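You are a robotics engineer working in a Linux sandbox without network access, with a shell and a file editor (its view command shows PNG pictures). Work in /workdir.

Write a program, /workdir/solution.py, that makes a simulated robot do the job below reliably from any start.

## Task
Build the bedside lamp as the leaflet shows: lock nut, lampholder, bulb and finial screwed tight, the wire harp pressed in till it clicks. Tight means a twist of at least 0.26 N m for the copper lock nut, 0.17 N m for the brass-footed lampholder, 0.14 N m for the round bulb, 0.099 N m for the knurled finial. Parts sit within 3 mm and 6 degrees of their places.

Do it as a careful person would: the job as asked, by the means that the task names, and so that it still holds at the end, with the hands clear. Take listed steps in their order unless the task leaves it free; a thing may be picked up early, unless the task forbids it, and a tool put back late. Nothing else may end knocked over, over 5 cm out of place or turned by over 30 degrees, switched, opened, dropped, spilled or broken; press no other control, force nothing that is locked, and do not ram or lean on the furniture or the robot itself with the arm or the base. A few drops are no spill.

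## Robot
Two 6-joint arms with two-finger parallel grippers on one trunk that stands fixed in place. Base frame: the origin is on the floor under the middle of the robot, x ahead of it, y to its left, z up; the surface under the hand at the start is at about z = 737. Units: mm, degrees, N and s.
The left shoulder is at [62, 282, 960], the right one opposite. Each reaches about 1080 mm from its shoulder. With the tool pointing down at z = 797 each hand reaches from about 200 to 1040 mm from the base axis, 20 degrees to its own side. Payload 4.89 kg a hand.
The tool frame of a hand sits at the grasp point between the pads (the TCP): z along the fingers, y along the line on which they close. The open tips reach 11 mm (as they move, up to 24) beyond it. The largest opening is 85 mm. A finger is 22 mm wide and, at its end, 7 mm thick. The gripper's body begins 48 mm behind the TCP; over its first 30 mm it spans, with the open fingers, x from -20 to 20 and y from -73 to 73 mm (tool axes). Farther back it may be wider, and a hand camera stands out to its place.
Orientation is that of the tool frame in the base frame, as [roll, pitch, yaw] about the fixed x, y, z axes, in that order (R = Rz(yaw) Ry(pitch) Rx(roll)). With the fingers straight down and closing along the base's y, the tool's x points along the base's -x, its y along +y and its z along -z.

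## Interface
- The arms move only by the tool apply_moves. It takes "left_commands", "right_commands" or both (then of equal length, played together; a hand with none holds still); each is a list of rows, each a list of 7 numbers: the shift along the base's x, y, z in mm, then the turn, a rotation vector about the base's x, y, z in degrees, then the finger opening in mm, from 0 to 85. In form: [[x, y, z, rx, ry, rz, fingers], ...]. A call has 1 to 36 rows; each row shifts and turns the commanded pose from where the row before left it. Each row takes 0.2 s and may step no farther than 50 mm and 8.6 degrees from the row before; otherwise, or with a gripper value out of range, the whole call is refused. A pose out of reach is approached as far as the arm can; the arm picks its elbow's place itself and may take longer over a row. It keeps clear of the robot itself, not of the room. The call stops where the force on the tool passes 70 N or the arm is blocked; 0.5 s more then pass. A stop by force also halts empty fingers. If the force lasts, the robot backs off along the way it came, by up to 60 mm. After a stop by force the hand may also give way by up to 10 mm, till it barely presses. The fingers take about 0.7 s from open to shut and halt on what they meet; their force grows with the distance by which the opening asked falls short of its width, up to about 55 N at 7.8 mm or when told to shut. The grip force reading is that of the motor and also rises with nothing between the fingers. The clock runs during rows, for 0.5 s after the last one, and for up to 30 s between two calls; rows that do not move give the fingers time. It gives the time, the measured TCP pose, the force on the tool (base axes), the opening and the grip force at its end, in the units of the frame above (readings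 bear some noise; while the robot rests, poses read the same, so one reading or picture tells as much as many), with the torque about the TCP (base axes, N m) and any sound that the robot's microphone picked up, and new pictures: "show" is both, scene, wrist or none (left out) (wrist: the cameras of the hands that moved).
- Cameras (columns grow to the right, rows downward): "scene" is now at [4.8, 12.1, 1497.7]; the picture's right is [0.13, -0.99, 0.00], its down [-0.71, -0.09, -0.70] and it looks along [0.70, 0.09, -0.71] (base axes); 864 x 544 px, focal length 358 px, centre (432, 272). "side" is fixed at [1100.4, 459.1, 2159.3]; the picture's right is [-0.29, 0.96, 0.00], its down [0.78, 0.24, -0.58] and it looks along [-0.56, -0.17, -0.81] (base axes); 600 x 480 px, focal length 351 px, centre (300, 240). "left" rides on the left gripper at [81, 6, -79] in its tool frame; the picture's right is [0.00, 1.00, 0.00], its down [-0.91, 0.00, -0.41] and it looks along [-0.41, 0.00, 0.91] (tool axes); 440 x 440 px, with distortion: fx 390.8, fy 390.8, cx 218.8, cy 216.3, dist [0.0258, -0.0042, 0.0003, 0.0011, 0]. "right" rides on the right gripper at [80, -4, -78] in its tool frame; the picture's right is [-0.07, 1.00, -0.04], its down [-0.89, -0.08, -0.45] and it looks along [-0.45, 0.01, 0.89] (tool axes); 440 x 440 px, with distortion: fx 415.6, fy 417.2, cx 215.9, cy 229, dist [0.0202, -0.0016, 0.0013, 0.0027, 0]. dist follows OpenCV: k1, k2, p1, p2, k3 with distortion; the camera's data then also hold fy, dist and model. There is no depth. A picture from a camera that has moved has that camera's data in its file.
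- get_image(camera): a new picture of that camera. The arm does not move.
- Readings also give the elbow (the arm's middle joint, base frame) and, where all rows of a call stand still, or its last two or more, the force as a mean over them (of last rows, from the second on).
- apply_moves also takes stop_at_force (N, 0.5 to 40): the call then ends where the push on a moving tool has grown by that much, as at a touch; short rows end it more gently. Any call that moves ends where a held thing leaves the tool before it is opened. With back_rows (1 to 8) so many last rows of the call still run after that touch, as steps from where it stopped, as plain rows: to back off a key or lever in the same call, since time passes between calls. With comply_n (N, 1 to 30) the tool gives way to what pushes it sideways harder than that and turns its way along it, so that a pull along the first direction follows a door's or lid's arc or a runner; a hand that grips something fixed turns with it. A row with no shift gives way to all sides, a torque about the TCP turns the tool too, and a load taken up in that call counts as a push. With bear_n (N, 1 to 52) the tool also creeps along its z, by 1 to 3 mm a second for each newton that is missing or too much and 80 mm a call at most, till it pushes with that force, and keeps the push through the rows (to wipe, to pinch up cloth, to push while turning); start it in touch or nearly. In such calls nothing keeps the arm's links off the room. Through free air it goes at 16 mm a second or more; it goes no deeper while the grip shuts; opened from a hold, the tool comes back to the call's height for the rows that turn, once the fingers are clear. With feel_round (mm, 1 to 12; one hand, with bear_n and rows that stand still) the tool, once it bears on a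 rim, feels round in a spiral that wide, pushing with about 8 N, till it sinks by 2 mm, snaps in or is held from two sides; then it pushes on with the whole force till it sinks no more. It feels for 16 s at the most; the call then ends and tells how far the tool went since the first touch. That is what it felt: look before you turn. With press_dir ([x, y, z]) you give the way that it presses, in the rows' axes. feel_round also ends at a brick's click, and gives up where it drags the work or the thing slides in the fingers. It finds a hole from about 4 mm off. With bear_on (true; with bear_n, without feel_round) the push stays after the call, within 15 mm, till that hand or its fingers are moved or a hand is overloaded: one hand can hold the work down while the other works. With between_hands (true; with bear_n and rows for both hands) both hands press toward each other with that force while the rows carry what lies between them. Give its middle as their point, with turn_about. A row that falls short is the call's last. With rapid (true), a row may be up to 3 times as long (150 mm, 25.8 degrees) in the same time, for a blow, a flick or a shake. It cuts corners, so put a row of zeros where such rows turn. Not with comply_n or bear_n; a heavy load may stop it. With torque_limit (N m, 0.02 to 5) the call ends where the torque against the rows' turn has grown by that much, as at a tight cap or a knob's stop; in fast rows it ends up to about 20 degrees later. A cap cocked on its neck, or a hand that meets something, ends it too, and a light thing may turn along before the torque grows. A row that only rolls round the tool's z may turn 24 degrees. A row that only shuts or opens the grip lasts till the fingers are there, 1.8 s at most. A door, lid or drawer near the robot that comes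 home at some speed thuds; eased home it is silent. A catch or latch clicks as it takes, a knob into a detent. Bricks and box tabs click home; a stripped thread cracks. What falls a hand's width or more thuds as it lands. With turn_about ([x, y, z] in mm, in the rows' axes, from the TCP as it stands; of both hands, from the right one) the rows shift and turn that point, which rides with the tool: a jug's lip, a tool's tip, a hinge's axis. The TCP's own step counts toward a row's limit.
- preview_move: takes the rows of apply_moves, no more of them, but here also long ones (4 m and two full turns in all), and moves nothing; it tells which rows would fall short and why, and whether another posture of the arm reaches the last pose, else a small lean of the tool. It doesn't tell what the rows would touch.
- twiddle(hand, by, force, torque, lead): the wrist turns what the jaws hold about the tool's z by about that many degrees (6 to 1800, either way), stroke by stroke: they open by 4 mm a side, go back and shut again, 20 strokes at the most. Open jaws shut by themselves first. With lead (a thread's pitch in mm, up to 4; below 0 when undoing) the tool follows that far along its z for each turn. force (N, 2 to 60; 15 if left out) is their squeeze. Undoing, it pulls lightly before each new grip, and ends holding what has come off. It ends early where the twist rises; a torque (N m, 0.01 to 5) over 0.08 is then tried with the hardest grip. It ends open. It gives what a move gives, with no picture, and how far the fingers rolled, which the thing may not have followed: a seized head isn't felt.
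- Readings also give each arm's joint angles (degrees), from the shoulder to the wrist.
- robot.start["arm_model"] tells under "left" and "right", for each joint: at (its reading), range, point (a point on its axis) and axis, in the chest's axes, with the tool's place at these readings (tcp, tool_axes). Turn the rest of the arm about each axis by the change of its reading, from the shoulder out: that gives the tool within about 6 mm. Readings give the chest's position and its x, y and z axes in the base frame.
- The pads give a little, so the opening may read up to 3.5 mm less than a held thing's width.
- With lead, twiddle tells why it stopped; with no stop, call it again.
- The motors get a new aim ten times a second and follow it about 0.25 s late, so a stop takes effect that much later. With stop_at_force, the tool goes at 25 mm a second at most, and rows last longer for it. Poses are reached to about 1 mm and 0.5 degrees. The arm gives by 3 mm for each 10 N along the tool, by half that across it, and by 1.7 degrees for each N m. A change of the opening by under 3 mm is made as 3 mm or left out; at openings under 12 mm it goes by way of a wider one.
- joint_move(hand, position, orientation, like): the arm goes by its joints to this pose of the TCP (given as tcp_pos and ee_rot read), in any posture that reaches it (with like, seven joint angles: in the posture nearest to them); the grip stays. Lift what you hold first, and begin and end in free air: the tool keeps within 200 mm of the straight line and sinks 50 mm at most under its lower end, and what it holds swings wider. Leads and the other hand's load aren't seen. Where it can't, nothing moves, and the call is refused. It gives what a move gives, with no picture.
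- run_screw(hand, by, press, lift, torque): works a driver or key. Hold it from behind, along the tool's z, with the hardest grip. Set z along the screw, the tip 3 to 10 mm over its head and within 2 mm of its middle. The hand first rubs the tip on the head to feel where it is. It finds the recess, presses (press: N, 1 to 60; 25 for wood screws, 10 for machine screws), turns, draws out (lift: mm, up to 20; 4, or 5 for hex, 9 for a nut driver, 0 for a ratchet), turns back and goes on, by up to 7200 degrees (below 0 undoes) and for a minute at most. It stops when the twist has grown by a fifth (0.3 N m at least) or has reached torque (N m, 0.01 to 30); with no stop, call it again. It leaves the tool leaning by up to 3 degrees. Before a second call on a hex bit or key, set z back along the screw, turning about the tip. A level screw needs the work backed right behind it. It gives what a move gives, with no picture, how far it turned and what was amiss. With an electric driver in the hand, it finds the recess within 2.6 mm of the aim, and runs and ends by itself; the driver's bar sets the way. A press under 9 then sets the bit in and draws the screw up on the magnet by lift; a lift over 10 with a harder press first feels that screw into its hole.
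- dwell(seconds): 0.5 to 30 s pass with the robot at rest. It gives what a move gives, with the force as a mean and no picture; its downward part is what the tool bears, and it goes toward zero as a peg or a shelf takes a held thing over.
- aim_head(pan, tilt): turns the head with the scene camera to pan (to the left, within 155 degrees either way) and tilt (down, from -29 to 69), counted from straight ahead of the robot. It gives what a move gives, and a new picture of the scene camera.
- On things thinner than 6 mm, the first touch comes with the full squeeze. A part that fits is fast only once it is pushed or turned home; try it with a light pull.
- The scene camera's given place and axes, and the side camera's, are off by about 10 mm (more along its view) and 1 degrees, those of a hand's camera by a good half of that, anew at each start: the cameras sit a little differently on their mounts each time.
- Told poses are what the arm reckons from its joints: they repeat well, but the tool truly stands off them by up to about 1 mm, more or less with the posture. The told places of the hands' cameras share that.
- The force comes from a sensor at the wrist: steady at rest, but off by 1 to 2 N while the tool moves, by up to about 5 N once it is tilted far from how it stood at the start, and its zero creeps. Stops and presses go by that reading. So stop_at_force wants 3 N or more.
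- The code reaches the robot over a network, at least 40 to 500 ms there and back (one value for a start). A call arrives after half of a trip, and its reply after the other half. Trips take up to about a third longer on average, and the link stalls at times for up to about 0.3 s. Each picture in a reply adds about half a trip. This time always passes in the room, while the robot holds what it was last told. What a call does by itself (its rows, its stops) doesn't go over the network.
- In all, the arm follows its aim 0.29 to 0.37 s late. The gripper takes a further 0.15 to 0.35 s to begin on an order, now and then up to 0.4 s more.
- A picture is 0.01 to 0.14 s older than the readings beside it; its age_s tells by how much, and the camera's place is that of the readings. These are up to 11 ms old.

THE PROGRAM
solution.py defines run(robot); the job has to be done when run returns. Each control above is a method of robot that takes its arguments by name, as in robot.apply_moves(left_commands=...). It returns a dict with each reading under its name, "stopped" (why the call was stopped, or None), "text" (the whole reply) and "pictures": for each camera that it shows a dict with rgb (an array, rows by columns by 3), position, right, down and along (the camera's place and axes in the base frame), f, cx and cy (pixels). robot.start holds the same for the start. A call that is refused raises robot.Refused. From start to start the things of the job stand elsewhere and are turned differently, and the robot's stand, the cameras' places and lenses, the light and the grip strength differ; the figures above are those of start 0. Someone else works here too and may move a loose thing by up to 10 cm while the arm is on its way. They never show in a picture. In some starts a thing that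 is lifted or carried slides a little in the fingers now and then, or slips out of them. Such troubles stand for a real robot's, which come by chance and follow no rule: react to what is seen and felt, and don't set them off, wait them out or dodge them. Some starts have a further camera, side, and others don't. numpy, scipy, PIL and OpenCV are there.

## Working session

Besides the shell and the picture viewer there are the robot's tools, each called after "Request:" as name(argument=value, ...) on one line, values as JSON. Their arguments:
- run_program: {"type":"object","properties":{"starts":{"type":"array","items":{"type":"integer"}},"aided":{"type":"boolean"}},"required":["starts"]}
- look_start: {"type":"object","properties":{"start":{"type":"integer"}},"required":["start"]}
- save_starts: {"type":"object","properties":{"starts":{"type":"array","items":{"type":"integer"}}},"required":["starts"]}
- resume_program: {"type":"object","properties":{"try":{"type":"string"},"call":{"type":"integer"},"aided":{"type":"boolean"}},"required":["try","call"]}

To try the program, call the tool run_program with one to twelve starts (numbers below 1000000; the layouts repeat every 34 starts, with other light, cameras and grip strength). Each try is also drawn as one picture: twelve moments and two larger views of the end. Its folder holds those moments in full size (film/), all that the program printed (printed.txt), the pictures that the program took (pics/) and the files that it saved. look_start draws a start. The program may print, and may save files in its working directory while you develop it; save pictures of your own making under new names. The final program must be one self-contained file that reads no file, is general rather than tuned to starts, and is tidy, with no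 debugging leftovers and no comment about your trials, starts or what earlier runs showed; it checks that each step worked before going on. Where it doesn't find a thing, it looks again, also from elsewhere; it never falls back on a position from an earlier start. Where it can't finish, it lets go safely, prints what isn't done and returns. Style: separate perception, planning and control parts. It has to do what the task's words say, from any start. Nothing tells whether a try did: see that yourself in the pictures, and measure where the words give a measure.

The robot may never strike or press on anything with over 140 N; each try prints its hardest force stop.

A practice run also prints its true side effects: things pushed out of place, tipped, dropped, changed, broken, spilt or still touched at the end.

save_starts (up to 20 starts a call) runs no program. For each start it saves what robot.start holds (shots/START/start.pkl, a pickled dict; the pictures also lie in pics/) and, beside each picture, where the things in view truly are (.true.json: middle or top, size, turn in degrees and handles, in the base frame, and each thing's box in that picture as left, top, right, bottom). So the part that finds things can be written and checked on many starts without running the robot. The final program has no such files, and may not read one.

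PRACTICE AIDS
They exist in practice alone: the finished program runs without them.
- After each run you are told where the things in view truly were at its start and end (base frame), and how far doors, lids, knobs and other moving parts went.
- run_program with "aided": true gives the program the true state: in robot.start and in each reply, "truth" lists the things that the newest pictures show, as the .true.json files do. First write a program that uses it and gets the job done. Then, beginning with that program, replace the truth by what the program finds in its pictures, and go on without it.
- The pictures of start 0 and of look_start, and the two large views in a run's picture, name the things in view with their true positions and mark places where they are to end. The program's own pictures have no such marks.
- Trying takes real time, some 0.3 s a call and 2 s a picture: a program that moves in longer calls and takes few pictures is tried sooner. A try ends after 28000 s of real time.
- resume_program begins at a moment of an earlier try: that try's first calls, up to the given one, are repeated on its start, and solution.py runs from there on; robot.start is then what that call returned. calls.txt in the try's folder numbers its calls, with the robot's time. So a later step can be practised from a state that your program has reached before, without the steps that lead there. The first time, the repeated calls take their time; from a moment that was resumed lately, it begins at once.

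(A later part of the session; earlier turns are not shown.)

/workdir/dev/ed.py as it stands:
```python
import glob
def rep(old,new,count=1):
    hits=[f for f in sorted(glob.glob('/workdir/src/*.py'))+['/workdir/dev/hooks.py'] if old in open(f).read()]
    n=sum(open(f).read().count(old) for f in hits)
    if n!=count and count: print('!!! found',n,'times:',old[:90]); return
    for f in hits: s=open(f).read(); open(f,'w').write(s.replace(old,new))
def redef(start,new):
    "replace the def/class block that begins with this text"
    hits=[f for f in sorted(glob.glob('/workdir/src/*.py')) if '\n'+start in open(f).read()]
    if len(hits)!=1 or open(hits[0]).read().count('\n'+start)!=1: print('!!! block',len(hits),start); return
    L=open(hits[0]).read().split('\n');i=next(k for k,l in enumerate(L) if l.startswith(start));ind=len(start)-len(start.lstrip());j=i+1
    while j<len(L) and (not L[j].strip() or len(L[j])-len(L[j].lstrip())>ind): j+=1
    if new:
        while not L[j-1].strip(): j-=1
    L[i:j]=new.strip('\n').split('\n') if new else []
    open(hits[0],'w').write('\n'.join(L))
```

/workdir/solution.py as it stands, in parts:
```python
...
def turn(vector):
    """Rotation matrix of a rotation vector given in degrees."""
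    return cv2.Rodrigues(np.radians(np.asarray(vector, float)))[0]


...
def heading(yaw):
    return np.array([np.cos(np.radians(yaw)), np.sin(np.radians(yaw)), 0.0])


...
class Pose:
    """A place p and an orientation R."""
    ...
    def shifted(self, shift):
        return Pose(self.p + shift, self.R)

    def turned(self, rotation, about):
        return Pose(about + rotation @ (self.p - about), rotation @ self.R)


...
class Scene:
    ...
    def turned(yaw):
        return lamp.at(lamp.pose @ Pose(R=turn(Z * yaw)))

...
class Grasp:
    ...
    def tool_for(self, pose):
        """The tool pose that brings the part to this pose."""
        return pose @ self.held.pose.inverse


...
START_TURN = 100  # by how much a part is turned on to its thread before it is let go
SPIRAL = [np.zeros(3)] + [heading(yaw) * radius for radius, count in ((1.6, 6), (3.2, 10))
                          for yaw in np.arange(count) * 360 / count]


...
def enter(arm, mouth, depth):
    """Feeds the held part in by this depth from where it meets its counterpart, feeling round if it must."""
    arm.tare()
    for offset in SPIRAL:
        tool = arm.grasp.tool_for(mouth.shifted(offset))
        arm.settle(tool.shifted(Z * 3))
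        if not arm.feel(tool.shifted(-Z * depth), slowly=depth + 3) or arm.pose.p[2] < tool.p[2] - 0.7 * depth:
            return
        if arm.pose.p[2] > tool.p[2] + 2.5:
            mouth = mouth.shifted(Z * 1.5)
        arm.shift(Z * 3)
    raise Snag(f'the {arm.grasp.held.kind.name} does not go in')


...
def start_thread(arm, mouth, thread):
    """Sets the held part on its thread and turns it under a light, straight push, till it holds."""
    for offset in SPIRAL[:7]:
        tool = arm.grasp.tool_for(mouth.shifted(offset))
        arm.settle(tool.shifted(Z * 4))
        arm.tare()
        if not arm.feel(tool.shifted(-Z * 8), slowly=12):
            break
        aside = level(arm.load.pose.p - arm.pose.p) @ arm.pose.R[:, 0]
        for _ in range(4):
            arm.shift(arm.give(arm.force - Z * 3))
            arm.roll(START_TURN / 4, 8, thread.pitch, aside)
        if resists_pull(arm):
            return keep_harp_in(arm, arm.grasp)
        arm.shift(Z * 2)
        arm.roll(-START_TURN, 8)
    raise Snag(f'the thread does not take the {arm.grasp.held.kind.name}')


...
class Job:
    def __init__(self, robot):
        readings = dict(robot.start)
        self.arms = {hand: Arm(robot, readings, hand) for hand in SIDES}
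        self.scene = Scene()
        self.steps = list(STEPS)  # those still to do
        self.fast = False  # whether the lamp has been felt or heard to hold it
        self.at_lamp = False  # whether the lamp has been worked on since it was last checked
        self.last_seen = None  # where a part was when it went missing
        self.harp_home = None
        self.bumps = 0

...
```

```bash
cd /workdir && cat > /tmp/en.py <<'EOF'
import glob,re,collections
S=collections.defaultdict(list)
for f in sorted(glob.glob('runs/03[03478]_*/log.txt')):
    kind=None;cur=None
    for l in open(f):
        m=re.search(r'sight_load (\w+)',l)
        if m: kind=m[1]
        if '> enter' in l: cur=[]; z=float(re.search(r'\[\S+ \S+ (\S+)\]',l)[1]); k=kind+('_blk' if kind=='harp' and z<800 else '')
        elif cur is not None and 'stop4' in l:
            cur.append(float(re.search(r'-> \[\S+ \S+ (\S+)\]',l)[1]))
        elif cur is not None and ('< enter' in l or 'SNAG' in l):
            S[k].append(len(cur)); 
            if len(cur)>2 and 'harp' in k: print(f[5:17],k,[round(c-cur[0],1) for c in cur])
            cur=None
for k,v in S.items(): print(k,sorted(collections.Counter(v).items()))
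EOF
dev/py /tmp/en.py; sed -n 120,140p src/10_models.py
```

```text
030_start59/ harp [0.0, -0.3, -0.3, 0.0, 0.3, 0.1, 0.1, 0.2, 0.2, 0.3, 0.1, 0.2, 0.3, 0.5, 0.0, -5.7]
030_start76/ harp [0.0, -0.1, -0.2, -7.2]
037_start93/ harp [0.0, 0.3, -4.7]
038_start101 harp_blk [0.0, -0.1, 0.3, 0.4, 0.1, 0.0, 0.0, 0.3, 0.3, 0.0, 0.1, 0.0, -0.2, 0.2, -0.3, 0.5, 0.0]
038_start101 harp [0.0, 0.3, -0.6, -6.1]
038_start106 harp [0.0, -0.1, -0.8, -0.9, -0.1, -0.2, -0.2, -0.2, -0.2, -0.6, -0.2, -0.1, -0.2, -0.1, -0.1, -0.1, -0.2]
038_start106 harp_blk [0.0, 2.3, -2.6]
cup [(1, 28), (3, 1), (4, 2), (5, 13)]
barrel [(1, 39), (2, 1), (4, 1), (5, 1), (7, 2)]
ring [(1, 76), (2, 4), (3, 1), (4, 1), (5, 5), (8, 1)]
ball [(1, 38), (2, 3), (5, 1), (6, 1), (8, 1)]
cone [(1, 39), (5, 5)]
sleeve [(1, 44)]
saddle [(1, 43), (5, 1), (17, 1)]
nut [(1, 39), (2, 1), (5, 4)]
bulb [(1, 43), (5, 1)]
harp [(1, 35), (2, 3), (3, 1), (4, 2), (16, 1), (17, 1)]
shade [(1, 41)]
harp_blk [(1, 7), (2, 1), (3, 1), (17, 1)]
SLEEVE = Shape(tube(BORE, 10, 0, 14, 'black'))
NUT = Shape(tube(5.15, 11.4, 0, 10, 'copper'))
SADDLE = Shape(tube(BORE, 10.4, 0, 9, 'steel'), box((8, -6.3, 0), (42.2, 6.3, 2.8), 'steel'),
               box((-42.2, -6.3, 0), (-8, 6.3, 2.8), 'steel'),
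               *(tube(2.55, 6.3, 2.8, SOCKET_TOP, 'steel', Pose(X * x), sides=20) for x in (-SOCKET_X, SOCKET_X)))
HOLDER = Shape(lathe([(5.1, 0), (12.5, 0), (15.5, 4), (15.5, 9, 'white'), (15.5, 42), (7.5, 42)], 'brass'))
BULB = Shape(lathe([(0, 0), (3, 0), (CAP_RADIUS, 3.2), (CAP_RADIUS, 16.5), (8.9, 21), (8.9, 26.2, 'white'),
                    *arc(GLOBE_RADIUS, GLOBE_CENTRE, 30, 70, 13), (0, 70.4)], 'steel'))
FINIAL = Shape(lathe([(3.1, 0), (9, 0), (9, 8.5), (3.8, 12.3), (6.8, 16.8), (6.8, 19.8), (0, 27.7)], 'brass',
                     sides=20, rounded=True))
HARP_BOW = ((SOCKET_X, 0), (35.7, 26), (42, 64), (34.9, 97.7), (29.2, 104.9), (9, 119.3))
HARP = Shape(tube(0, 9, 115.3, HARP_HUB, 'brass', sides=20), tube(0, 2.8, HARP_HUB, HARP_TOP, 'brass', sides=12),
             *(piece for side in (-1, 1) for piece in wire([(side * x, 0, z) for x, z in HARP_BOW], 1.9, 'brass')))
BLOCK = Shape(box((-82, -18, 0), (82, 18, 31), 'beech'))
SHADE = Shape(lathe([(72, 0), (74, 0), (74, 5.5, 'linen'), (50, 89, 'teal'), (49.6, 96), (46.7, 96)], 'teal', sides=48),
              tube(3.65, 11, SHADE_HUB - 3, SHADE_HUB, 'brass', sides=20),
              *(piece for yaw in (0, 120, 240)
                for piece in wire([heading(yaw) * r + Z * (SHADE_HUB - 1) for r in (11, 48)], 1.9, 'brass')))
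HARP_IN_BLOCK = (-30.5, 0, 4)
LEAFLET_LENGTH = 350
```

```bash
cd /workdir && cat src/00_head.py
```

```text
"""Builds the bedside lamp with a two-armed robot.

Sections: geometry, models (parts, hand, arm), perception, planning, control and the job.
Units are mm, degrees, N and N m; poses are in the robot's base frame unless said otherwise.
"""
import copy
import heapq
import itertools
import re
from collections import Counter
from contextlib import contextmanager
from dataclasses import dataclass, field, replace
from functools import cached_property, lru_cache, partial

import cv2
import numpy as np
from scipy.ndimage import median_filter
from scipy.optimize import least_squares
from scipy.spatial.distance import cdist
from scipy.spatial.transform import Rotation

# ======================================================================================
# Geometry
# ======================================================================================

X, Y, Z = np.eye(3)


def first(pair):
    return pair[0]


def unit(v):
    v = np.asarray(v, float)
    return v / (np.linalg.norm(v, axis=-1, keepdims=True) + 1e-12)


def length(v):
    return np.linalg.norm(v, axis=-1)


def level(v):
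    """The part of a vector that lies in the table's plane."""
    return v * [1, 1, 0]


def turn(vector):
    """Rotation matrix of a rotation vector given in degrees."""
    return cv2.Rodrigues(np.radians(np.asarray(vector, float)))[0]


def turn_vector(matrix):
    return Rotation.from_matrix(matrix).as_rotvec(degrees=True)


def angle_between(a, b):
    return np.degrees(np.arctan2(length(np.cross(a, b)), np.dot(a, b)))


def swing(a, b):
    """The smallest rotation that takes direction a to direction b."""
    axis = np.cross(a, b)
    if length(axis) < 1e-9:
        axis = np.cross(a, X if abs(unit(a)[0]) < 0.9 else Y)
    return turn(unit(axis) * angle_between(a, b))


def heading(yaw):
    return np.array([np.cos(np.radians(yaw)), np.sin(np.radians(yaw)), 0.0])


def bearing(v):
    return np.degrees(np.arctan2(v[1], v[0]))


def wrap(angle, period=360):
    return (angle + period / 2) % period - period / 2


class Pose:
    """A place p and an orientation R."""

    def __init__(self, p=(0, 0, 0), R=None):
        self.p = np.array(p, float)
        self.R = np.eye(3) if R is None else R

    def __matmul__(self, other):
        return Pose(self.p + self.R @ other.p, self.R @ other.R)

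    def __call__(self, points):
        return np.asarray(points) @ self.R.T + self.p

    @property
    def inverse(self):
        return Pose(-self.p @ self.R, self.R.T)

    @property
    def axis(self):
        return self.R[:, 2]

    def shifted(self, shift):
        return Pose(self.p + shift, self.R)

    def turned(self, rotation, about):
        return Pose(about + rotation @ (self.p - about), rotation @ self.R)


def tool_axes(yaw, tilt=0.0):
    """A hand that closes level; tilt > 0 leans it with its camera below, < 0 with it above."""
    return turn(Z * yaw) @ turn(-Y * tilt) @ np.diag([-1.0, 1.0, -1.0])


def tool_yaw(pose):
    return bearing(pose.R[:, 1]) - 90


class Leg:
    """A straight move of the tool that turns about the vertical by `spin` on the way."""

    def __init__(self, start, end, spin=None):
        self.start, self.end = start, end
        self.spin = wrap(tool_yaw(end) - tool_yaw(start)) if spin is None else spin
        self.lean = turn_vector(turn(-Z * self.spin) @ end.R @ start.R.T)

    def at(self, share):
        R = turn(Z * self.spin * share) @ turn(self.lean * share) @ self.start.R
        return Pose(self.start.p + share * (self.end.p - self.start.p), R)

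    def steps(self, shift, angle):
        """How many steps of at most this shift and angle the move takes."""
        return max(length(self.end.p - self.start.p) / shift, length(self.lean + Z * self.spin) / angle)

    @cached_property
    def plumb(self):
        """Whether it only goes up or down."""
        return length((self.end.p - self.start.p)[:2]) < 4 and length(self.lean + Z * self.spin) < 2.5
```

```bash
cd /workdir && sed -n 110,252p src/50_job.py
```

```text
                if score > least:
                    scene.swap(None, thing)
                    if score > SURE:
                        search.claim(thing)
                    if score <= SURE or thing.rolled:
                        doubtful.append(thing)
        return doubtful

    def confirm(self, doubtful):
        """Looks closely at doubtful finds, and keeps what bears the look; returns the near misses with their scores."""
        scene, near_misses = self.scene, []
        for thing in doubtful:
            views = self.look_at(thing.middle, max(170, 3.3 * thing.reach), count=5 if thing.rolled else 3)
            search = Search(views, scene.things(*doubtful))
            scene.swap(thing, None)
            score, found = search.find(thing.kind, scene, thing.kind.rests + thing.kind.fallen, hints=[thing])
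            same = score > LIKELY and length(found.middle - thing.middle) < 30
            if score > (CONFIRMED if same else SURE + 0.1):
                scene.swap(None, found)
            if not same or score <= CONFIRMED:
                scene.mistaken.append(thing)
                near_misses += [(score, found)] if same else []
        return near_misses

    def restock(self, doubtful=()):
        """Finds the missing parts: round where one was last seen, then all over the table, then from closer by.

        A faint find counts only if nothing better turns up anywhere.
        """
        scene = self.scene
        near_misses = self.confirm(doubtful)
        rounds = [self.sweep] + [partial(self.look_at, spot, 240) for spot in search_spots(scene)]
        if self.last_seen is not None:
            rounds.insert(0, partial(self.look_at, np.r_[self.last_seen[:2], scene.table], 330, count=3))
        for take_views in rounds:
            if self.missing():
                search = Search(take_views(), scene.things())
                for _ in range(3):
                    doubtful = self.collect(search, fallen=True)
                    near_misses += self.confirm(doubtful)
                    if not doubtful:
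                        break
        for _, thing in sorted(near_misses, key=first, reverse=True):
            if thing.kind in self.missing() and not any(overlap(thing, other) for other in scene.loose):
                scene.swap(None, thing)
        self.last_seen, scene.mistaken = None, []
        if self.missing():
            self.at_lamp = len(self.steps) < len(STEPS)
            raise Snag(f'the {self.missing()[0].name} is not to be seen')

    def recount(self):
        """Forgets the parts that are no longer seen where they were."""
        scene, views = self.scene, self.sweep()
        for thing in scene.loose:
            scene.swap(thing, sight_resting(Sight(views, scene.things(thing)), thing))

    def check_lamp(self, step):
        """Finds the lamp again, and the present step's part if that is on it; till then room is left for the part."""
        scene = self.scene
        scene.mounted = scene.mounted or scene.on_lamp(step.kind, step.entry)
        for _ in range(2):
            views = self.look_at(scene.lamp.place(Z * (step.landing + step.kind.shape.height)), 240, (30, 10), 3)
            sight = Sight(views, scene.things(scene.lamp))
            backing, lamp = locate_lamp(sight, scene.lamp)
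            if backing > BACKED:
                scene.lamp = lamp.kind.period and turn_to_saddle(sight, lamp) or lamp
                scene.mounted, self.at_lamp = find_on_lamp(Sight(views, [scene.lamp]), scene, step, self.fast), False
                return
            score, lamp = Search(self.sweep(), scene.things(scene.lamp)).find(scene.lamp.kind, scene, (0,))
            scene.lamp = lamp if score > LIKELY else scene.lamp
        raise Snag('the lamp does not stand where it can be seen')

    def sight_saddle(self):
        """Measures the heading of the saddle, which turns a little while the parts above it are tightened."""
        scene = self.scene
        sight = Sight(self.look_at(scene.lamp.place(Z * SADDLE_SEAT), 220, count=3), scene.things(scene.lamp))
        backing, lamp = locate_lamp(sight, scene.lamp)
        lamp = backing > BACKED and turn_to_saddle(sight, lamp)
        if not lamp:
            self.at_lamp = True
            raise Snag('the saddle is not to be seen')
        scene.lamp = lamp

    def inspect(self, step, arm, home=False):
        """Lifts the hand off the part on the lamp and makes sure that this sits where it should."""
        scene = self.scene
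        self.rise(arm)
        scene.mounted = find_on_lamp(Sight([arm.look()], [scene.lamp]), scene, step, self.fast)
        if not sits_right(scene, step, scene.mounted, home):
            self.check_lamp(step)
        if not sits_right(scene, step, scene.mounted, home):
            raise Snag(f'the {step.kind.name} does not sit in its place')

    # ---- Handling parts

    def take(self, grasp):
        """Hovers over a part, aims afresh by what it sees there, and grips it; returns the arm."""
        scene, arm, thing = self.scene, self.arms[grasp.hand], grasp.thing
        with scene.trying(grasp.tool):
            self.travel(arm, grasp.tool.shifted(Z * HOVER), grasp.opening)
        seen = sight_resting(Sight([arm.look()], scene.things(thing)), thing)
        if thing is scene.lamp:
            self.at_lamp, scene.lamp = True, seen or thing
        else:
            scene.swap(thing, seen)
        self.last_seen = thing.middle
        grasp = seen and length(seen.handle - thing.handle) < 6 and regrasp(grasp, seen, scene.table)
        if not grasp or Leg(arm.pose, grasp.tool).steps(1e9, 12) > 1:
            raise Snag(f'the {thing.kind.name} is not where it was')
        with scene.trying(grasp.tool):
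            arm.close_on(grasp)
        scene.swap(seen, None)
        if thing.kind.name == 'harp' and not self.harp_home and not seen.lying:
            self.harp_home = seen.pose
        return arm

    def sight_load(self, arm, views):
        backing, held = locate_held(views, arm.grasp.held)
        if backing > BACKED:
            arm.grasp = replace(arm.grasp, held=held)

    def leave(self, arm, expected):
        """Lets go of the part and looks whether it rests as expected; one that may have turned is searched for anew."""
        scene, unsure = self.scene, expected.rolled or arm.grasp.nudges
        self.last_seen = expected.middle
        arm.let_go()
        self.rise(arm)
        if not unsure:
            scene.swap(None, sight_resting(Sight([arm.look()], scene.things()), expected))

    def set_down(self, arm, goal):
        """Sets the part on the table, allowing for how it has moved in the fingers where the hand has room for that."""
        planned = arm.grasp.tool_for(goal)
        self.travel(arm, planned.shifted(Z * 30))
        if not arm.grasp.nudges:
            self.sight_load(arm, [arm.look()])
        tool = arm.grasp.tool_for(goal)
        cramped = Terrain(self.scene).cost(arm.hand, tool.shifted(Z * 3), arm.grasp.width + FINGER_ROOM) == np.inf
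        arm.settle((planned if cramped else tool).shifted(Z * 25))
        arm.feel(arm.aim.shifted(-Z * 29), slowly=9)
        self.leave(arm, comes_to_rest(arm.load, self.scene.table))

    def shift(self, move):
```

```bash
cd /workdir && grep -n "HARP_SPIRAL" src/*.py | head -2; cat > /tmp/e2.py <<'EOF'
import sys; sys.path.insert(0,'dev')
from ed import *
rep('''SPIRAL = [np.zeros(3)] + [heading(yaw) * radius for radius, count in ((1.6, 6), (3.2, 10))
                          for yaw in np.arange(count) * 360 / count]
''','''

def circle(radius, count):
    return [Pose(-heading(yaw) * radius) for yaw in np.arange(count) * 360 / count]


SPIRAL = [Pose(), *circle(1.6, 6), *circle(3.2, 10)]  # the offsets at which an opening is felt for
HARP_SPIRAL = [Pose(), *circle(1.1, 6), Pose(R=turn(Z * 1.5)), Pose(R=turn(-Z * 1.5)), *circle(2.3, 10)]
''')
rep('''    for offset in SPIRAL:
        tool = arm.grasp.tool_for(mouth.shifted(offset))
''','''    for offset in HARP_SPIRAL if arm.grasp.held.kind.name == 'harp' else SPIRAL:
        tool = arm.grasp.tool_for(mouth.turned(offset.R, mouth.p).shifted(offset.p))
''')
rep('''    for offset in SPIRAL[:7]:
        tool = arm.grasp.tool_for(mouth.shifted(offset))
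''','''    for offset in SPIRAL[:7]:
        tool = arm.grasp.tool_for(mouth.shifted(offset.p))
''')
rep("# whether the lamp has been felt or heard to hold it","# whether the lamp has been felt or heard to hold the present step's part")
EOF
grep -n "def circle\|circle(" src/*.py | head; dev/py /tmp/e2.py && python3 dev/build.py plain | grep -v "unused local"; wc -l solution.py; grep -n "SPIRAL" solution.py; grep -n -i "truth\|open(\|pickle\|debug\|trial\|earlier run\|start [0-9]\|TODO\|\.save\|imwrite" solution.py; grep -n "print(" solution.py; awk 'length>120' solution.py | wc -l
```

```text
unused: {'Step'}
long lines: []
2919 solution.py
2018:SPIRAL = [Pose(), *circle(1.6, 6), *circle(3.2, 10)]  # the offsets at which an opening is felt for
2019:HARP_SPIRAL = [Pose(), *circle(1.1, 6), Pose(R=turn(Z * 1.5)), Pose(R=turn(-Z * 1.5)), *circle(2.3, 10)]
2239:    for offset in HARP_SPIRAL if arm.grasp.held.kind.name == 'harp' else SPIRAL:
2309:    for offset in SPIRAL[:7]:
395:    def footprint(self):
2848:        print(f'The {step.kind.name} is tight at {twist:.2f} N m.')
2888:            print(f'{type(trouble).__name__}: {trouble}.')
2915:        print(f'Not done: {undone}.' if undone else 'The lamp is built.')
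0
```

```bash
cd /workdir && grep -n "#" solution.py | grep -v "# ====\|# ----" | sed 's/^\([0-9]*\):.*# /\1 /' | cut -c1-130
```

```text
23 Geometry
140 Models: the parts
143 spacing of the sample points on a shape
145 How each material looks beside the grey mat: log(red / green), log(blue / green), log(brightness).
277 The work place, measured from the block that is screwed to it: x away from the robot, y to its left.
294 how far the pads may be turned from the part's x before they swing it round
307 by how much less than its width the fingers are asked to close
308 tilts in which it is laid out
309 further tilts in which it may come to rest
310 turn about z after which it looks the same; 0 if round
311 the same either way up
312 if it is a sphere: the tilts worth trying
313 whether it can be stood up on the table
314 sits so loosely on its thread that it is started before it is let go
315 of the hand that sets it on the lamp
316 how well its edges stand out from the mat
347 from where the part rests when it is set on, down to its seat
348 the twist that the task asks for
349 the step of the last turns
350 how far the hand's aim is lowered during them
358 where it first meets what it goes on
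428 Models: the robot
434 of the left arm; the right one is its mirror image
436 as far as used
439 the middle of what the camera sees beside the fingers
467 the body
469 the palm
470 the plug and the bracket
471 the camera
488 centres of the spheres that hold it
524 Perception
527 scores from which a find counts at all, and from which it needs no second look
528 the score wanted of a close look
529 the backing wanted of a thing that is known to be near
530 and of one that may be missing
532 blurred edges make a part look this much smaller than it is
546 grey levels added before ratios are taken, so that noise in the dark counts little
971 the value in its maps that stands for a perfect match
1212 first guesses, till they are measured
1214 the part of the present step, once it is or may be on the lamp
1216 finds that a close look did not bear out
1217 tool poses at which a grasp has failed
1218 height map of what stands beside the kit
1219 where the lamp is about to be moved
1220 posture of an arm that holds something aside
1393 Planning
1396 by how much the fingers open beyond a part's width
1397 how far above a grasp the hand stops to look
1398 from a shoulder, within which a hand can point straight down over the whole lamp
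1399 of the fingers to a part that is to lie in them as planned
1400 how far the wrist is rolled either way
1428 the grades of clearance
1429 the grade wanted on the way
1588 by how much the closing fingers turn the part
2006 Control
2009 the push at which a careful move stops
2010 the most that is tried on a catch
2011 by how much a part is turned on to its thread before it is let go
2018 the offsets at which an opening is felt for
2039 the pose asked for; the tool stands off it by what it presses with
2040 the opening asked for
2041 how it holds what it carries
2042 what the force read while the tool last touched nothing
2391 The job
2394 at each step
2395 how often an arm may run into something before the job is given up
2397 the most telling first, so that they are not taken for others
2405 those still to do
2406 whether the lamp has been felt or heard to hold the present step's part
2407 whether the lamp has been worked on since it was last checked
2408 where a part was when it went missing
```

```bash
cd /workdir && sed -n 272,290p solution.py; sed -n 342,384p solution.py; grep -n "Step\b" solution.py | head; python3 -c "import solution; print(len(solution.HARP_SPIRAL))"; cp solution.py dev/plain_v1.py; md5sum solution.py
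```

```text
              *(piece for yaw in (0, 120, 240)
                for piece in wire([heading(yaw) * r + Z * (SHADE_HUB - 1) for r in (11, 48)], 1.9, 'brass')))
HARP_IN_BLOCK = (-30.5, 0, 4)
LEAFLET_LENGTH = 350

# The work place, measured from the block that is screwed to it: x away from the robot, y to its left.
MAT = np.array([(-283, -123), (95, 525)])
OWN_BENCH = np.array([(-305, -290), (260, 580)])


def neighbours_height(x, y):
    """How high the things of the neighbouring work places may stand: a rack, and leaflets that lean back."""
    left, right = np.clip(1.75 * (x + 70), 0, 310) * (y > 598), np.clip(1.75 * (x - 60), 0, 310) * (y < -265)
    return np.maximum(left + right, 135 * (((y > 582) & (x < -90)) | (y > 620) | (y < -480)))


@dataclass(eq=False)
class Hold:
    """A round stretch of a part on which the pads can bear: its width and the ends of its axis."""


@dataclass
class Thread:
    pitch: float
    travel: float  # from where the part rests when it is set on, down to its seat
    tight: float  # the twist that the task asks for
    nudge: float = 1.5  # the step of the last turns
    lean: float = 1.5  # how far the hand's aim is lowered during them


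@dataclass
class Step:
    """One panel of the leaflet. Heights are those of the part's underside over the table."""
    kind: Kind
    seat: float
    entry: float = ROD_TOP  # where it first meets what it goes on
    thread: Thread = None

    @property
    def landing(self):
        return self.seat + (self.thread.travel if self.thread else 0)


STEPS = [Step(KINDS[name], *rest) for name, *rest in (
    ('cup', 22), ('barrel', 34), ('ring', 62), ('ball', 70), ('ring', 114), ('cone', 122), ('sleeve', 148),
    ('saddle', SADDLE_SEAT),
    ('nut', 171, ROD_TOP, Thread(1.0, 7.2, 0.26, nudge=3.5, lean=6)),
    ('lampholder', 182.8, ROD_TOP, Thread(1.0, 4.4, 0.17)),
    ('bulb', 206.6, 225, Thread(CAP_PITCH, 7.8, 0.14)),
    ('harp', 165.4, SADDLE_SEAT + SOCKET_TOP),
    ('shade', 202.4, 213),
    ('finial', 293.4, 300.5, Thread(1.0, 6.5, 0.099)),
)]


class Thing:
    """A part of some kind, at a pose and a scale."""

    def __init__(self, kind, pose, scale):
        self.kind, self.shape, self.pose, self.scale = kind, kind.shape, pose, scale
        self.middle = self.place(self.shape.middle)
        self.handle = self.place(kind.holds[0].ends.mean(0))
354:class Step:
366:STEPS = [Step(KINDS[name], *rest) for name, *rest in (
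19
148baa9a0232337c34e443fa6316e3a5  solution.py
```

Request:
run_program(starts=[1000,1001,1002,1003,1004,1005,1006,1007,1008], aided=false)

```text
start 1000: the program ran to its end; ended at 1950 s after 851 calls; force stops 0; side effects: none; picture: runs/040_start1000/film.png
truly, at the start (base frame, mm): round lamp foot middle [834.0, 189.0, 837.0], turned -73.0 degrees; brass foot cup middle [725.0, -70.0, 748.0], turned 116.0 degrees; maple barrel middle [694.0, 239.0, 756.0], turned 64.0 degrees; brass ring middle [683.0, -31.0, 746.0], turned -163.0 degrees; glazed ball middle [841.0, -168.0, 764.0], turned 79.0 degrees; brass ring middle [963.0, 119.0, 746.0], turned -51.0 degrees; walnut cone middle [842.0, 81.0, 755.0], turned 67.0 degrees; black neck sleeve middle [754.0, 283.0, 749.0], turned 74.0 degrees; harp saddle middle [810.0, -28.0, 750.0], turned -62.0 degrees; linen shade middle [868.0, 396.0, 790.0], turned 106.0 degrees; copper lock nut middle [715.0, 58.0, 747.0], turned -64.0 degrees; brass-footed lampholder middle [638.0, 368.0, 757.0], turned 27.0 degrees; round bulb middle [747.0, -67.0, 768.0], turned -15.0 degrees; wire harp middle [914.0, -28.0, 813.0], turned -86.0 degrees; knurled finial middle [968.0, 41.0, 750.0], turned -167.0 degrees; lantern pane middle [603.0, 560.0, 810.0], turned -86.0 degrees
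truly, at the end (base frame, mm): round lamp foot middle [683.0, 160.0, 837.0], turned -78.0 degrees; brass foot cup middle [683.0, 161.0, 770.0], turned 155.0 degrees; maple barrel middle [683.0, 160.0, 790.0], turned 88.0 degrees; glazed ball middle [683.0, 160.0, 834.0], turned 88.0 degrees; walnut cone middle [683.0, 161.0, 876.0], turned 30.0 degrees; black neck sleeve middle [683.0, 161.0, 896.0], turned 67.0 degrees; harp saddle middle [683.0, 160.0, 911.0], turned 23.0 degrees; linen shade middle [683.0, 160.0, 991.0], turned 113.0 degrees; brass-footed lampholder middle [683.0, 160.0, 945.0], turned -95.0 degrees; round bulb middle [683.0, 160.0, 983.0], turned 89.0 degrees; wire harp middle [683.0, 160.0, 974.0], turned -157.0 degrees; knurled finial middle [683.0, 160.0, 1047.0], turned -1.0 degrees; lantern pane middle [603.0, 560.0, 810.0], turned -86.0 degrees; copper roof middle [498.0, 542.0, 771.0], turned -73.0 degrees; lantern pane middle [654.0, 564.0, 810.0], turned -86.0 degrees; lantern pane middle [693.0, 567.0, 810.0], turned -86.0 degrees
Snag: the ring does not go in.
The nut is tight at 0.49 N m.
The lampholder is tight at 0.91 N m.
The bulb is tight at 0.68 N m.
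The finial is tight at 0.28 N m.
The lamp is built.

start 1001: the program ran to its end; ended at 1836 s after 844 calls; force stops 0; side effects: none; picture: runs/040_start1001/film.png
truly, at the start (base frame, mm): round lamp foot middle [821.0, 115.0, 828.0], turned -90.0 degrees; brass foot cup middle [713.0, 284.0, 739.0], turned -20.0 degrees; maple barrel middle [729.0, 392.0, 747.0], turned 111.0 degrees; brass ring middle [692.0, -133.0, 737.0], turned 140.0 degrees; glazed ball middle [617.0, 293.0, 755.0], turned 30.0 degrees; brass ring middle [730.0, -199.0, 737.0], turned 124.0 degrees; walnut cone middle [940.0, 136.0, 746.0], turned 46.0 degrees; black neck sleeve middle [637.0, 412.0, 740.0], turned 105.0 degrees; harp saddle middle [652.0, 143.0, 741.0], turned -128.0 degrees; linen shade middle [874.0, 357.0, 781.0], turned 174.0 degrees; copper lock nut middle [722.0, 122.0, 738.0], turned 108.0 degrees; brass-footed lampholder middle [800.0, -73.0, 749.0], turned -62.0 degrees; round bulb middle [816.0, -203.0, 750.0], turned -123.0 degrees; wire harp middle [887.0, -43.0, 805.0], turned -88.0 degrees; knurled finial middle [631.0, 18.0, 741.0], turned 120.0 degrees; lantern pane middle [601.0, 557.0, 800.0], turned -88.0 degrees
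truly, at the end (base frame, mm): round lamp foot middle [731.0, -75.0, 828.0], turned -94.0 degrees; brass foot cup middle [731.0, -74.0, 761.0], turned -18.0 degrees; maple barrel middle [732.0, -75.0, 781.0], turned 32.0 degrees; glazed ball middle [732.0, -75.0, 825.0], turned 10.0 degrees; walnut cone middle [731.0, -75.0, 869.0], turned 53.0 degrees; harp saddle middle [732.0, -75.0, 904.0], turned -171.0 degrees; linen shade middle [732.0, -76.0, 984.0], turned -140.0 degrees; brass-footed lampholder middle [731.0, -75.0, 938.0], turned 24.0 degrees; round bulb middle [731.0, -75.0, 976.0], turned -91.0 degrees; wire harp middle [732.0, -75.0, 967.0], turned -170.0 degrees; knurled finial middle [732.0, -75.0, 1041.0], turned -63.0 degrees; lantern pane middle [601.0, 557.0, 800.0], turned -88.0 degrees; lantern pane middle [652.0, 559.0, 800.0], turned -88.0 degrees; lantern pane middle [697.0, 561.0, 800.0], turned -88.0 degrees; copper roof middle [473.0, 622.0, 765.0], turned -56.0 degrees; lantern pane middle [742.0, 562.0, 800.0], turned -88.0 degrees
The nut is tight at 0.51 N m.
Snag: the lampholder is not where it was.
The lampholder is tight at 0.57 N m.
The bulb is tight at 0.51 N m.
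Snag: stopped in row 7 (left hand): the held thing left the tool; the commanded pose is now the measured one.
Snag: stopped in row 6 (left hand): the held thing left the tool; the commanded pose is now the measured one.
Snag: the left hand has no free way.
The finial is tight at 0.28 N m.
The lamp is built.

start 1002: the program ran to its end; ended at 2079 s after 924 calls; force stops 0; side effects: none; picture: runs/040_start1002/film.png
truly, at the start (base frame, mm): round lamp foot middle [888.0, 266.0, 837.0], turned 73.0 degrees; brass foot cup middle [631.0, 151.0, 751.0], turned -47.0 degrees; maple barrel middle [627.0, 449.0, 759.0], turned -173.0 degrees; brass ring middle [662.0, 206.0, 749.0], turned 112.0 degrees; glazed ball middle [642.0, 349.0, 766.0], turned -120.0 degrees; brass ring middle [818.0, -39.0, 749.0], turned -134.0 degrees; walnut cone middle [708.0, 249.0, 758.0], turned 19.0 degrees; black neck sleeve middle [760.0, 354.0, 752.0], turned 27.0 degrees; harp saddle middle [679.0, 29.0, 753.0], turned -58.0 degrees; linen shade middle [859.0, 497.0, 792.0], turned -165.0 degrees; copper lock nut middle [972.0, -75.0, 750.0], turned 42.0 degrees; brass-footed lampholder middle [828.0, 34.0, 760.0], turned -103.0 degrees; round bulb middle [702.0, -71.0, 762.0], turned -46.0 degrees; wire harp middle [885.0, 31.0, 814.0], turned -86.0 degrees; knurled finial middle [765.0, 79.0, 753.0], turned -84.0 degrees; lantern pane middle [577.0, 620.0, 811.0], turned -86.0 degrees
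truly, at the end (base frame, mm): round lamp foot middle [654.0, 197.0, 837.0], turned 69.0 degrees; brass foot cup middle [654.0, 198.0, 772.0], turned -80.0 degrees; maple barrel middle [654.0, 197.0, 792.0], turned 64.0 degrees; glazed ball middle [654.0, 197.0, 834.0], turned -168.0 degrees; walnut cone middle [653.0, 197.0, 876.0], turned 20.0 degrees; black neck sleeve middle [655.0, 197.0, 895.0], turned 8.0 degrees; harp saddle middle [655.0, 197.0, 910.0], turned -20.0 degrees; linen shade middle [654.0, 197.0, 987.0], turned -54.0 degrees; brass-footed lampholder middle [654.0, 197.0, 942.0], turned 164.0 degrees; round bulb middle [654.0, 197.0, 979.0], turned -23.0 degrees; wire harp middle [655.0, 197.0, 970.0], turned -20.0 degrees; knurled finial middle [654.0, 197.0, 1042.0], turned -43.0 degrees; lantern pane middle [577.0, 620.0, 811.0], turned -86.0 degrees; copper roof middle [445.0, 592.0, 778.0], turned -92.0 degrees; lantern pane middle [627.0, 624.0, 811.0], turned -86.0 degrees; lantern pane middle [664.0, 627.0, 811.0], turned -86.0 degrees
Snag: the barrel is not where it was.
The nut is tight at 0.51 N m.
The lampholder is tight at 0.53 N m.
The bulb is tight at 0.83 N m.
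Snag: the harp does not go in.
Snag: stopped in row 33 (right hand): the held thing left the tool; the commanded pose is now the measured one.
The finial is tight at 0.28 N m.
The lamp is built.

start 1003: the program ran to its end; ended at 1615 s after 730 calls; force stops 0; side effects: none; picture: runs/040_start1003/film.png
truly, at the start (base frame, mm): round lamp foot middle [822.0, 147.0, 825.0], turned -43.0 degrees; brass foot cup middle [689.0, 35.0, 740.0], turned 102.0 degrees; maple barrel middle [807.0, 4.0, 748.0], turned -101.0 degrees; brass ring middle [769.0, 338.0, 739.0], turned 165.0 degrees; glazed ball middle [647.0, 220.0, 756.0], turned 13.0 degrees; brass ring middle [639.0, 7.0, 739.0], turned -119.0 degrees; walnut cone middle [774.0, -90.0, 747.0], turned -2.0 degrees; black neck sleeve middle [697.0, 190.0, 741.0], turned 147.0 degrees; harp saddle middle [927.0, 173.0, 742.0], turned 116.0 degrees; linen shade middle [884.0, 348.0, 780.0], turned -11.0 degrees; copper lock nut middle [735.0, -117.0, 740.0], turned -46.0 degrees; brass-footed lampholder middle [827.0, -105.0, 750.0], turned 66.0 degrees; round bulb middle [681.0, -109.0, 751.0], turned -36.0 degrees; wire harp middle [907.0, -67.0, 803.0], turned -89.0 degrees; knurled finial middle [947.0, -17.0, 742.0], turned -89.0 degrees; lantern pane middle [633.0, 538.0, 798.0], turned -89.0 degrees
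truly, at the end (base frame, mm): round lamp foot middle [733.0, 101.0, 825.0], turned -57.0 degrees; brass foot cup middle [733.0, 100.0, 761.0], turned 89.0 degrees; maple barrel middle [733.0, 101.0, 780.0], turned 112.0 degrees; brass ring middle [734.0, 101.0, 847.0], turned 166.0 degrees; glazed ball middle [734.0, 101.0, 822.0], turned 29.0 degrees; walnut cone middle [733.0, 100.0, 863.0], turned 15.0 degrees; black neck sleeve middle [733.0, 101.0, 882.0], turned 162.0 degrees; harp saddle middle [733.0, 100.0, 896.0], turned -165.0 degrees; linen shade middle [734.0, 100.0, 972.0], turned -18.0 degrees; brass-footed lampholder middle [733.0, 101.0, 928.0], turned 142.0 degrees; round bulb middle [733.0, 101.0, 964.0], turned 104.0 degrees; wire harp middle [733.0, 100.0, 956.0], turned -165.0 degrees; knurled finial middle [733.0, 100.0, 1026.0], turned -12.0 degrees; lantern pane middle [633.0, 538.0, 798.0], turned -89.0 degrees; copper roof middle [500.0, 560.0, 764.0], turned -135.0 degrees; lantern pane middle [681.0, 539.0, 798.0], turned -89.0 degrees
The nut is tight at 0.52 N m.
The lampholder is tight at 0.37 N m.
The bulb is tight at 0.38 N m.
The finial is tight at 0.26 N m.
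The lamp is built.

start 1004: the program ran to its end; ended at 1738 s after 794 calls; force stops 0; side effects: none; picture: runs/040_start1004/film.png
truly, at the start (base frame, mm): round lamp foot middle [902.0, 127.0, 821.0], turned -77.0 degrees; brass foot cup middle [762.0, 122.0, 738.0], turned -84.0 degrees; maple barrel middle [749.0, 213.0, 745.0], turned 156.0 degrees; brass ring middle [687.0, 31.0, 736.0], turned 4.0 degrees; glazed ball middle [689.0, 172.0, 753.0], turned 140.0 degrees; brass ring middle [852.0, 1.0, 736.0], turned 17.0 degrees; walnut cone middle [691.0, 325.0, 744.0], turned 68.0 degrees; black neck sleeve middle [943.0, 0.0, 739.0], turned -155.0 degrees; harp saddle middle [710.0, -161.0, 740.0], turned 55.0 degrees; linen shade middle [842.0, 324.0, 777.0], turned 167.0 degrees; copper lock nut middle [678.0, 405.0, 737.0], turned -149.0 degrees; brass-footed lampholder middle [661.0, -89.0, 747.0], turned 50.0 degrees; round bulb middle [781.0, -50.0, 748.0], turned 160.0 degrees; wire harp middle [909.0, -33.0, 799.0], turned -87.0 degrees; knurled finial middle [773.0, 5.0, 739.0], turned 50.0 degrees; lantern pane middle [615.0, 562.0, 793.0], turned -87.0 degrees
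truly, at the end (base frame, mm): round lamp foot middle [708.0, 127.0, 821.0], turned -82.0 degrees; brass foot cup middle [708.0, 127.0, 758.0], turned -119.0 degrees; maple barrel middle [708.0, 126.0, 777.0], turned 151.0 degrees; glazed ball middle [709.0, 127.0, 818.0], turned 149.0 degrees; brass ring middle [709.0, 127.0, 842.0], turned 27.0 degrees; walnut cone middle [709.0, 127.0, 858.0], turned 48.0 degrees; harp saddle middle [709.0, 127.0, 891.0], turned 24.0 degrees; linen shade middle [708.0, 127.0, 966.0], turned -97.0 degrees; brass-footed lampholder middle [708.0, 127.0, 923.0], turned 106.0 degrees; round bulb middle [708.0, 127.0, 958.0], turned 76.0 degrees; wire harp middle [709.0, 127.0, 950.0], turned -157.0 degrees; knurled finial middle [709.0, 127.0, 1019.0], turned 60.0 degrees; lantern pane middle [615.0, 562.0, 793.0], turned -87.0 degrees; lantern pane middle [661.0, 565.0, 793.0], turned -87.0 degrees; copper roof middle [509.0, 602.0, 763.0], turned -104.0 degrees; lantern pane middle [696.0, 567.0, 793.0], turned -87.0 degrees
The nut is tight at 0.49 N m.
The lampholder is tight at 0.44 N m.
The bulb is tight at 0.58 N m.
The finial is tight at 0.28 N m.
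The lamp is built.

start 1005: the program ran to its end; ended at 1623 s after 754 calls; force stops 0; side effects: none; picture: runs/040_start1005/film.png
truly, at the start (base frame, mm): round lamp foot middle [877.0, 60.0, 838.0], turned 106.0 degrees; brass foot cup middle [695.0, 65.0, 752.0], turned -22.0 degrees; maple barrel middle [815.0, -138.0, 760.0], turned -47.0 degrees; brass ring middle [691.0, 219.0, 751.0], turned -81.0 degrees; glazed ball middle [721.0, 365.0, 768.0], turned 118.0 degrees; brass ring middle [766.0, 156.0, 751.0], turned 113.0 degrees; walnut cone middle [819.0, -50.0, 759.0], turned -80.0 degrees; black neck sleeve middle [653.0, 362.0, 753.0], turned 25.0 degrees; harp saddle middle [748.0, -249.0, 754.0], turned -77.0 degrees; linen shade middle [894.0, 281.0, 793.0], turned -71.0 degrees; copper lock nut middle [777.0, -3.0, 751.0], turned -126.0 degrees; brass-footed lampholder middle [689.0, -106.0, 762.0], turned -18.0 degrees; round bulb middle [620.0, -224.0, 763.0], turned -109.0 degrees; wire harp middle [897.0, -100.0, 815.0], turned -90.0 degrees; knurled finial middle [615.0, 82.0, 754.0], turned -3.0 degrees; lantern pane middle [637.0, 514.0, 815.0], turned -90.0 degrees
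truly, at the end (base frame, mm): round lamp foot middle [750.0, 115.0, 838.0], turned 104.0 degrees; brass foot cup middle [750.0, 115.0, 773.0], turned -23.0 degrees; maple barrel middle [750.0, 116.0, 793.0], turned -50.0 degrees; glazed ball middle [750.0, 116.0, 835.0], turned -82.0 degrees; walnut cone middle [750.0, 115.0, 876.0], turned -66.0 degrees; harp saddle middle [751.0, 115.0, 909.0], turned 27.0 degrees; linen shade middle [751.0, 115.0, 986.0], turned 159.0 degrees; brass-footed lampholder middle [750.0, 115.0, 942.0], turned 160.0 degrees; round bulb middle [750.0, 115.0, 978.0], turned -6.0 degrees; wire harp middle [751.0, 115.0, 969.0], turned -154.0 degrees; knurled finial middle [751.0, 115.0, 1040.0], turned 83.0 degrees; lantern pane middle [637.0, 514.0, 815.0], turned -90.0 degrees; copper roof middle [527.0, 512.0, 780.0], turned -102.0 degrees; lantern pane middle [682.0, 513.0, 815.0], turned -90.0 degrees; lantern pane middle [727.0, 513.0, 815.0], turned -90.0 degrees; roof ball middle [567.0, 632.0, 762.0], turned 90.0 degrees
Snag: the ball is not where it was.
The nut is tight at 0.48 N m.
The lampholder is tight at 0.45 N m.
The bulb is tight at 0.51 N m.
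The finial is tight at 0.17 N m.
The lamp is built.

start 1006: the program ran to its end; ended at 1513 s after 773 calls; force stops 0; side effects: none; picture: runs/040_start1006/film.png
truly, at the start (base frame, mm): round lamp foot middle [885.0, 146.0, 839.0], turned 177.0 degrees; brass foot cup middle [727.0, 172.0, 750.0], turned 30.0 degrees; maple barrel middle [876.0, 44.0, 758.0], turned -161.0 degrees; brass ring middle [685.0, -113.0, 748.0], turned -93.0 degrees; glazed ball middle [712.0, 376.0, 766.0], turned -57.0 degrees; brass ring middle [718.0, -29.0, 748.0], turned 83.0 degrees; walnut cone middle [1052.0, -154.0, 757.0], turned -86.0 degrees; black neck sleeve middle [990.0, 70.0, 751.0], turned 157.0 degrees; harp saddle middle [808.0, -125.0, 752.0], turned -60.0 degrees; linen shade middle [934.0, 324.0, 792.0], turned 105.0 degrees; copper lock nut middle [725.0, 241.0, 749.0], turned 53.0 degrees; brass-footed lampholder middle [649.0, 46.0, 759.0], turned -61.0 degrees; round bulb middle [895.0, -102.0, 761.0], turned -113.0 degrees; wire harp middle [945.0, -75.0, 815.0], turned -88.0 degrees; knurled finial middle [871.0, -224.0, 752.0], turned -9.0 degrees; lantern pane middle [663.0, 527.0, 811.0], turned -88.0 degrees
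truly, at the end (base frame, mm): round lamp foot middle [760.0, 143.0, 839.0], turned 173.0 degrees; brass foot cup middle [761.0, 143.0, 772.0], turned 26.0 degrees; maple barrel middle [760.0, 143.0, 792.0], turned 148.0 degrees; brass ring middle [760.0, 143.0, 810.0], turned -82.0 degrees; glazed ball middle [760.0, 143.0, 836.0], turned -61.0 degrees; brass ring middle [760.0, 143.0, 862.0], turned 48.0 degrees; walnut cone middle [760.0, 143.0, 879.0], turned -106.0 degrees; harp saddle middle [760.0, 143.0, 914.0], turned 24.0 degrees; linen shade middle [760.0, 144.0, 994.0], turned 112.0 degrees; brass-footed lampholder middle [760.0, 143.0, 947.0], turned 98.0 degrees; round bulb middle [760.0, 143.0, 985.0], turned -86.0 degrees; wire harp middle [760.0, 143.0, 976.0], turned -156.0 degrees; knurled finial middle [760.0, 143.0, 1050.0], turned -176.0 degrees; lantern pane middle [663.0, 527.0, 811.0], turned -88.0 degrees; copper roof middle [542.0, 526.0, 774.0], turned -92.0 degrees; lantern pane middle [714.0, 528.0, 811.0], turned -88.0 degrees
The nut is tight at 0.49 N m.
The lampholder is tight at 0.53 N m.
The bulb is tight at 0.87 N m.
The finial is tight at 0.26 N m.
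The lamp is built.

start 1007: the program ran to its end; ended at 1739 s after 762 calls; force stops 0; side effects: none; picture: runs/040_start1007/film.png
truly, at the start (base frame, mm): round lamp foot middle [848.0, 280.0, 840.0], turned -119.0 degrees; brass foot cup middle [832.0, 41.0, 756.0], turned 137.0 degrees; maple barrel middle [630.0, 227.0, 763.0], turned 30.0 degrees; brass ring middle [685.0, 315.0, 754.0], turned 112.0 degrees; glazed ball middle [705.0, 133.0, 771.0], turned -120.0 degrees; brass ring middle [764.0, 115.0, 754.0], turned 9.0 degrees; walnut cone middle [697.0, 238.0, 762.0], turned -92.0 degrees; black neck sleeve middle [571.0, 517.0, 757.0], turned -147.0 degrees; harp saddle middle [919.0, 186.0, 758.0], turned -7.0 degrees; linen shade middle [794.0, 481.0, 795.0], turned 154.0 degrees; copper lock nut middle [796.0, -78.0, 755.0], turned -141.0 degrees; brass-footed lampholder middle [598.0, 458.0, 765.0], turned -113.0 degrees; round bulb middle [702.0, 18.0, 766.0], turned 80.0 degrees; wire harp middle [892.0, 72.0, 818.0], turned -84.0 degrees; knurled finial middle [823.0, 136.0, 757.0], turned 77.0 degrees; lantern pane middle [567.0, 652.0, 814.0], turned -84.0 degrees
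truly, at the end (base frame, mm): round lamp foot middle [679.0, 161.0, 840.0], turned -122.0 degrees; brass foot cup middle [678.0, 161.0, 776.0], turned 43.0 degrees; maple barrel middle [679.0, 161.0, 795.0], turned -3.0 degrees; glazed ball middle [679.0, 160.0, 837.0], turned -179.0 degrees; walnut cone middle [679.0, 161.0, 878.0], turned -96.0 degrees; harp saddle middle [679.0, 160.0, 911.0], turned -20.0 degrees; linen shade middle [679.0, 160.0, 987.0], turned 128.0 degrees; brass-footed lampholder middle [679.0, 161.0, 943.0], turned -166.0 degrees; round bulb middle [679.0, 161.0, 979.0], turned 178.0 degrees; wire harp middle [679.0, 160.0, 971.0], turned 160.0 degrees; knurled finial middle [679.0, 160.0, 1041.0], turned -131.0 degrees; lantern pane middle [567.0, 652.0, 814.0], turned -84.0 degrees; lantern pane middle [615.0, 657.0, 814.0], turned -84.0 degrees; lantern pane middle [652.0, 661.0, 814.0], turned -84.0 degrees; copper roof middle [434.0, 697.0, 780.0], turned -119.0 degrees; lantern pane middle [694.0, 665.0, 814.0], turned -84.0 degrees
Snag: the ball is not where it was.
The nut is tight at 0.50 N m.
The lampholder is tight at 0.73 N m.
The bulb is tight at 0.77 N m.
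The finial is tight at 0.28 N m.
The lamp is built.

start 1008: the program ran to its end; ended at 1610 s after 796 calls; force stops 0; side effects: none; picture: runs/040_start1008/film.png
truly, at the start (base frame, mm): round lamp foot middle [820.0, 106.0, 822.0], turned -69.0 degrees; brass foot cup middle [793.0, 2.0, 736.0], turned -169.0 degrees; maple barrel middle [680.0, -125.0, 744.0], turned 49.0 degrees; brass ring middle [605.0, 46.0, 734.0], turned 29.0 degrees; glazed ball middle [623.0, 220.0, 752.0], turned -102.0 degrees; brass ring middle [755.0, 249.0, 734.0], turned 89.0 degrees; walnut cone middle [693.0, 56.0, 743.0], turned 120.0 degrees; black neck sleeve middle [641.0, 118.0, 737.0], turned 77.0 degrees; harp saddle middle [640.0, -16.0, 738.0], turned 83.0 degrees; linen shade middle [807.0, 362.0, 777.0], turned -49.0 degrees; copper lock nut middle [1046.0, -112.0, 735.0], turned 122.0 degrees; brass-footed lampholder middle [931.0, 143.0, 745.0], turned 45.0 degrees; round bulb middle [943.0, 9.0, 747.0], turned -77.0 degrees; wire harp middle [872.0, -35.0, 799.0], turned -87.0 degrees; knurled finial middle [753.0, -99.0, 738.0], turned 58.0 degrees; lantern pane middle [584.0, 562.0, 791.0], turned -87.0 degrees
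truly, at the end (base frame, mm): round lamp foot middle [763.0, 142.0, 822.0], turned -71.0 degrees; brass foot cup middle [763.0, 141.0, 757.0], turned 54.0 degrees; maple barrel middle [763.0, 141.0, 777.0], turned 46.0 degrees; brass ring middle [764.0, 142.0, 794.0], turned 68.0 degrees; glazed ball middle [763.0, 141.0, 819.0], turned -85.0 degrees; brass ring middle [763.0, 142.0, 844.0], turned 72.0 degrees; walnut cone middle [763.0, 141.0, 860.0], turned 118.0 degrees; black neck sleeve middle [763.0, 142.0, 880.0], turned 77.0 degrees; harp saddle middle [763.0, 142.0, 894.0], turned -154.0 degrees; linen shade middle [763.0, 142.0, 971.0], turned 110.0 degrees; brass-footed lampholder middle [763.0, 142.0, 926.0], turned 66.0 degrees; round bulb middle [763.0, 142.0, 963.0], turned -117.0 degrees; wire harp middle [763.0, 142.0, 954.0], turned -154.0 degrees; knurled finial middle [763.0, 142.0, 1025.0], turned 144.0 degrees; lantern pane middle [584.0, 562.0, 791.0], turned -87.0 degrees; lantern pane middle [629.0, 565.0, 791.0], turned -87.0 degrees
Snag: the fingers did not close on the sleeve.
Snag: the sleeve is not where it was.
The nut is tight at 0.34 N m.
The lampholder is tight at 0.49 N m.
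The bulb is tight at 0.34 N m.
The finial is tight at 0.22 N m.
The lamp is built.
```

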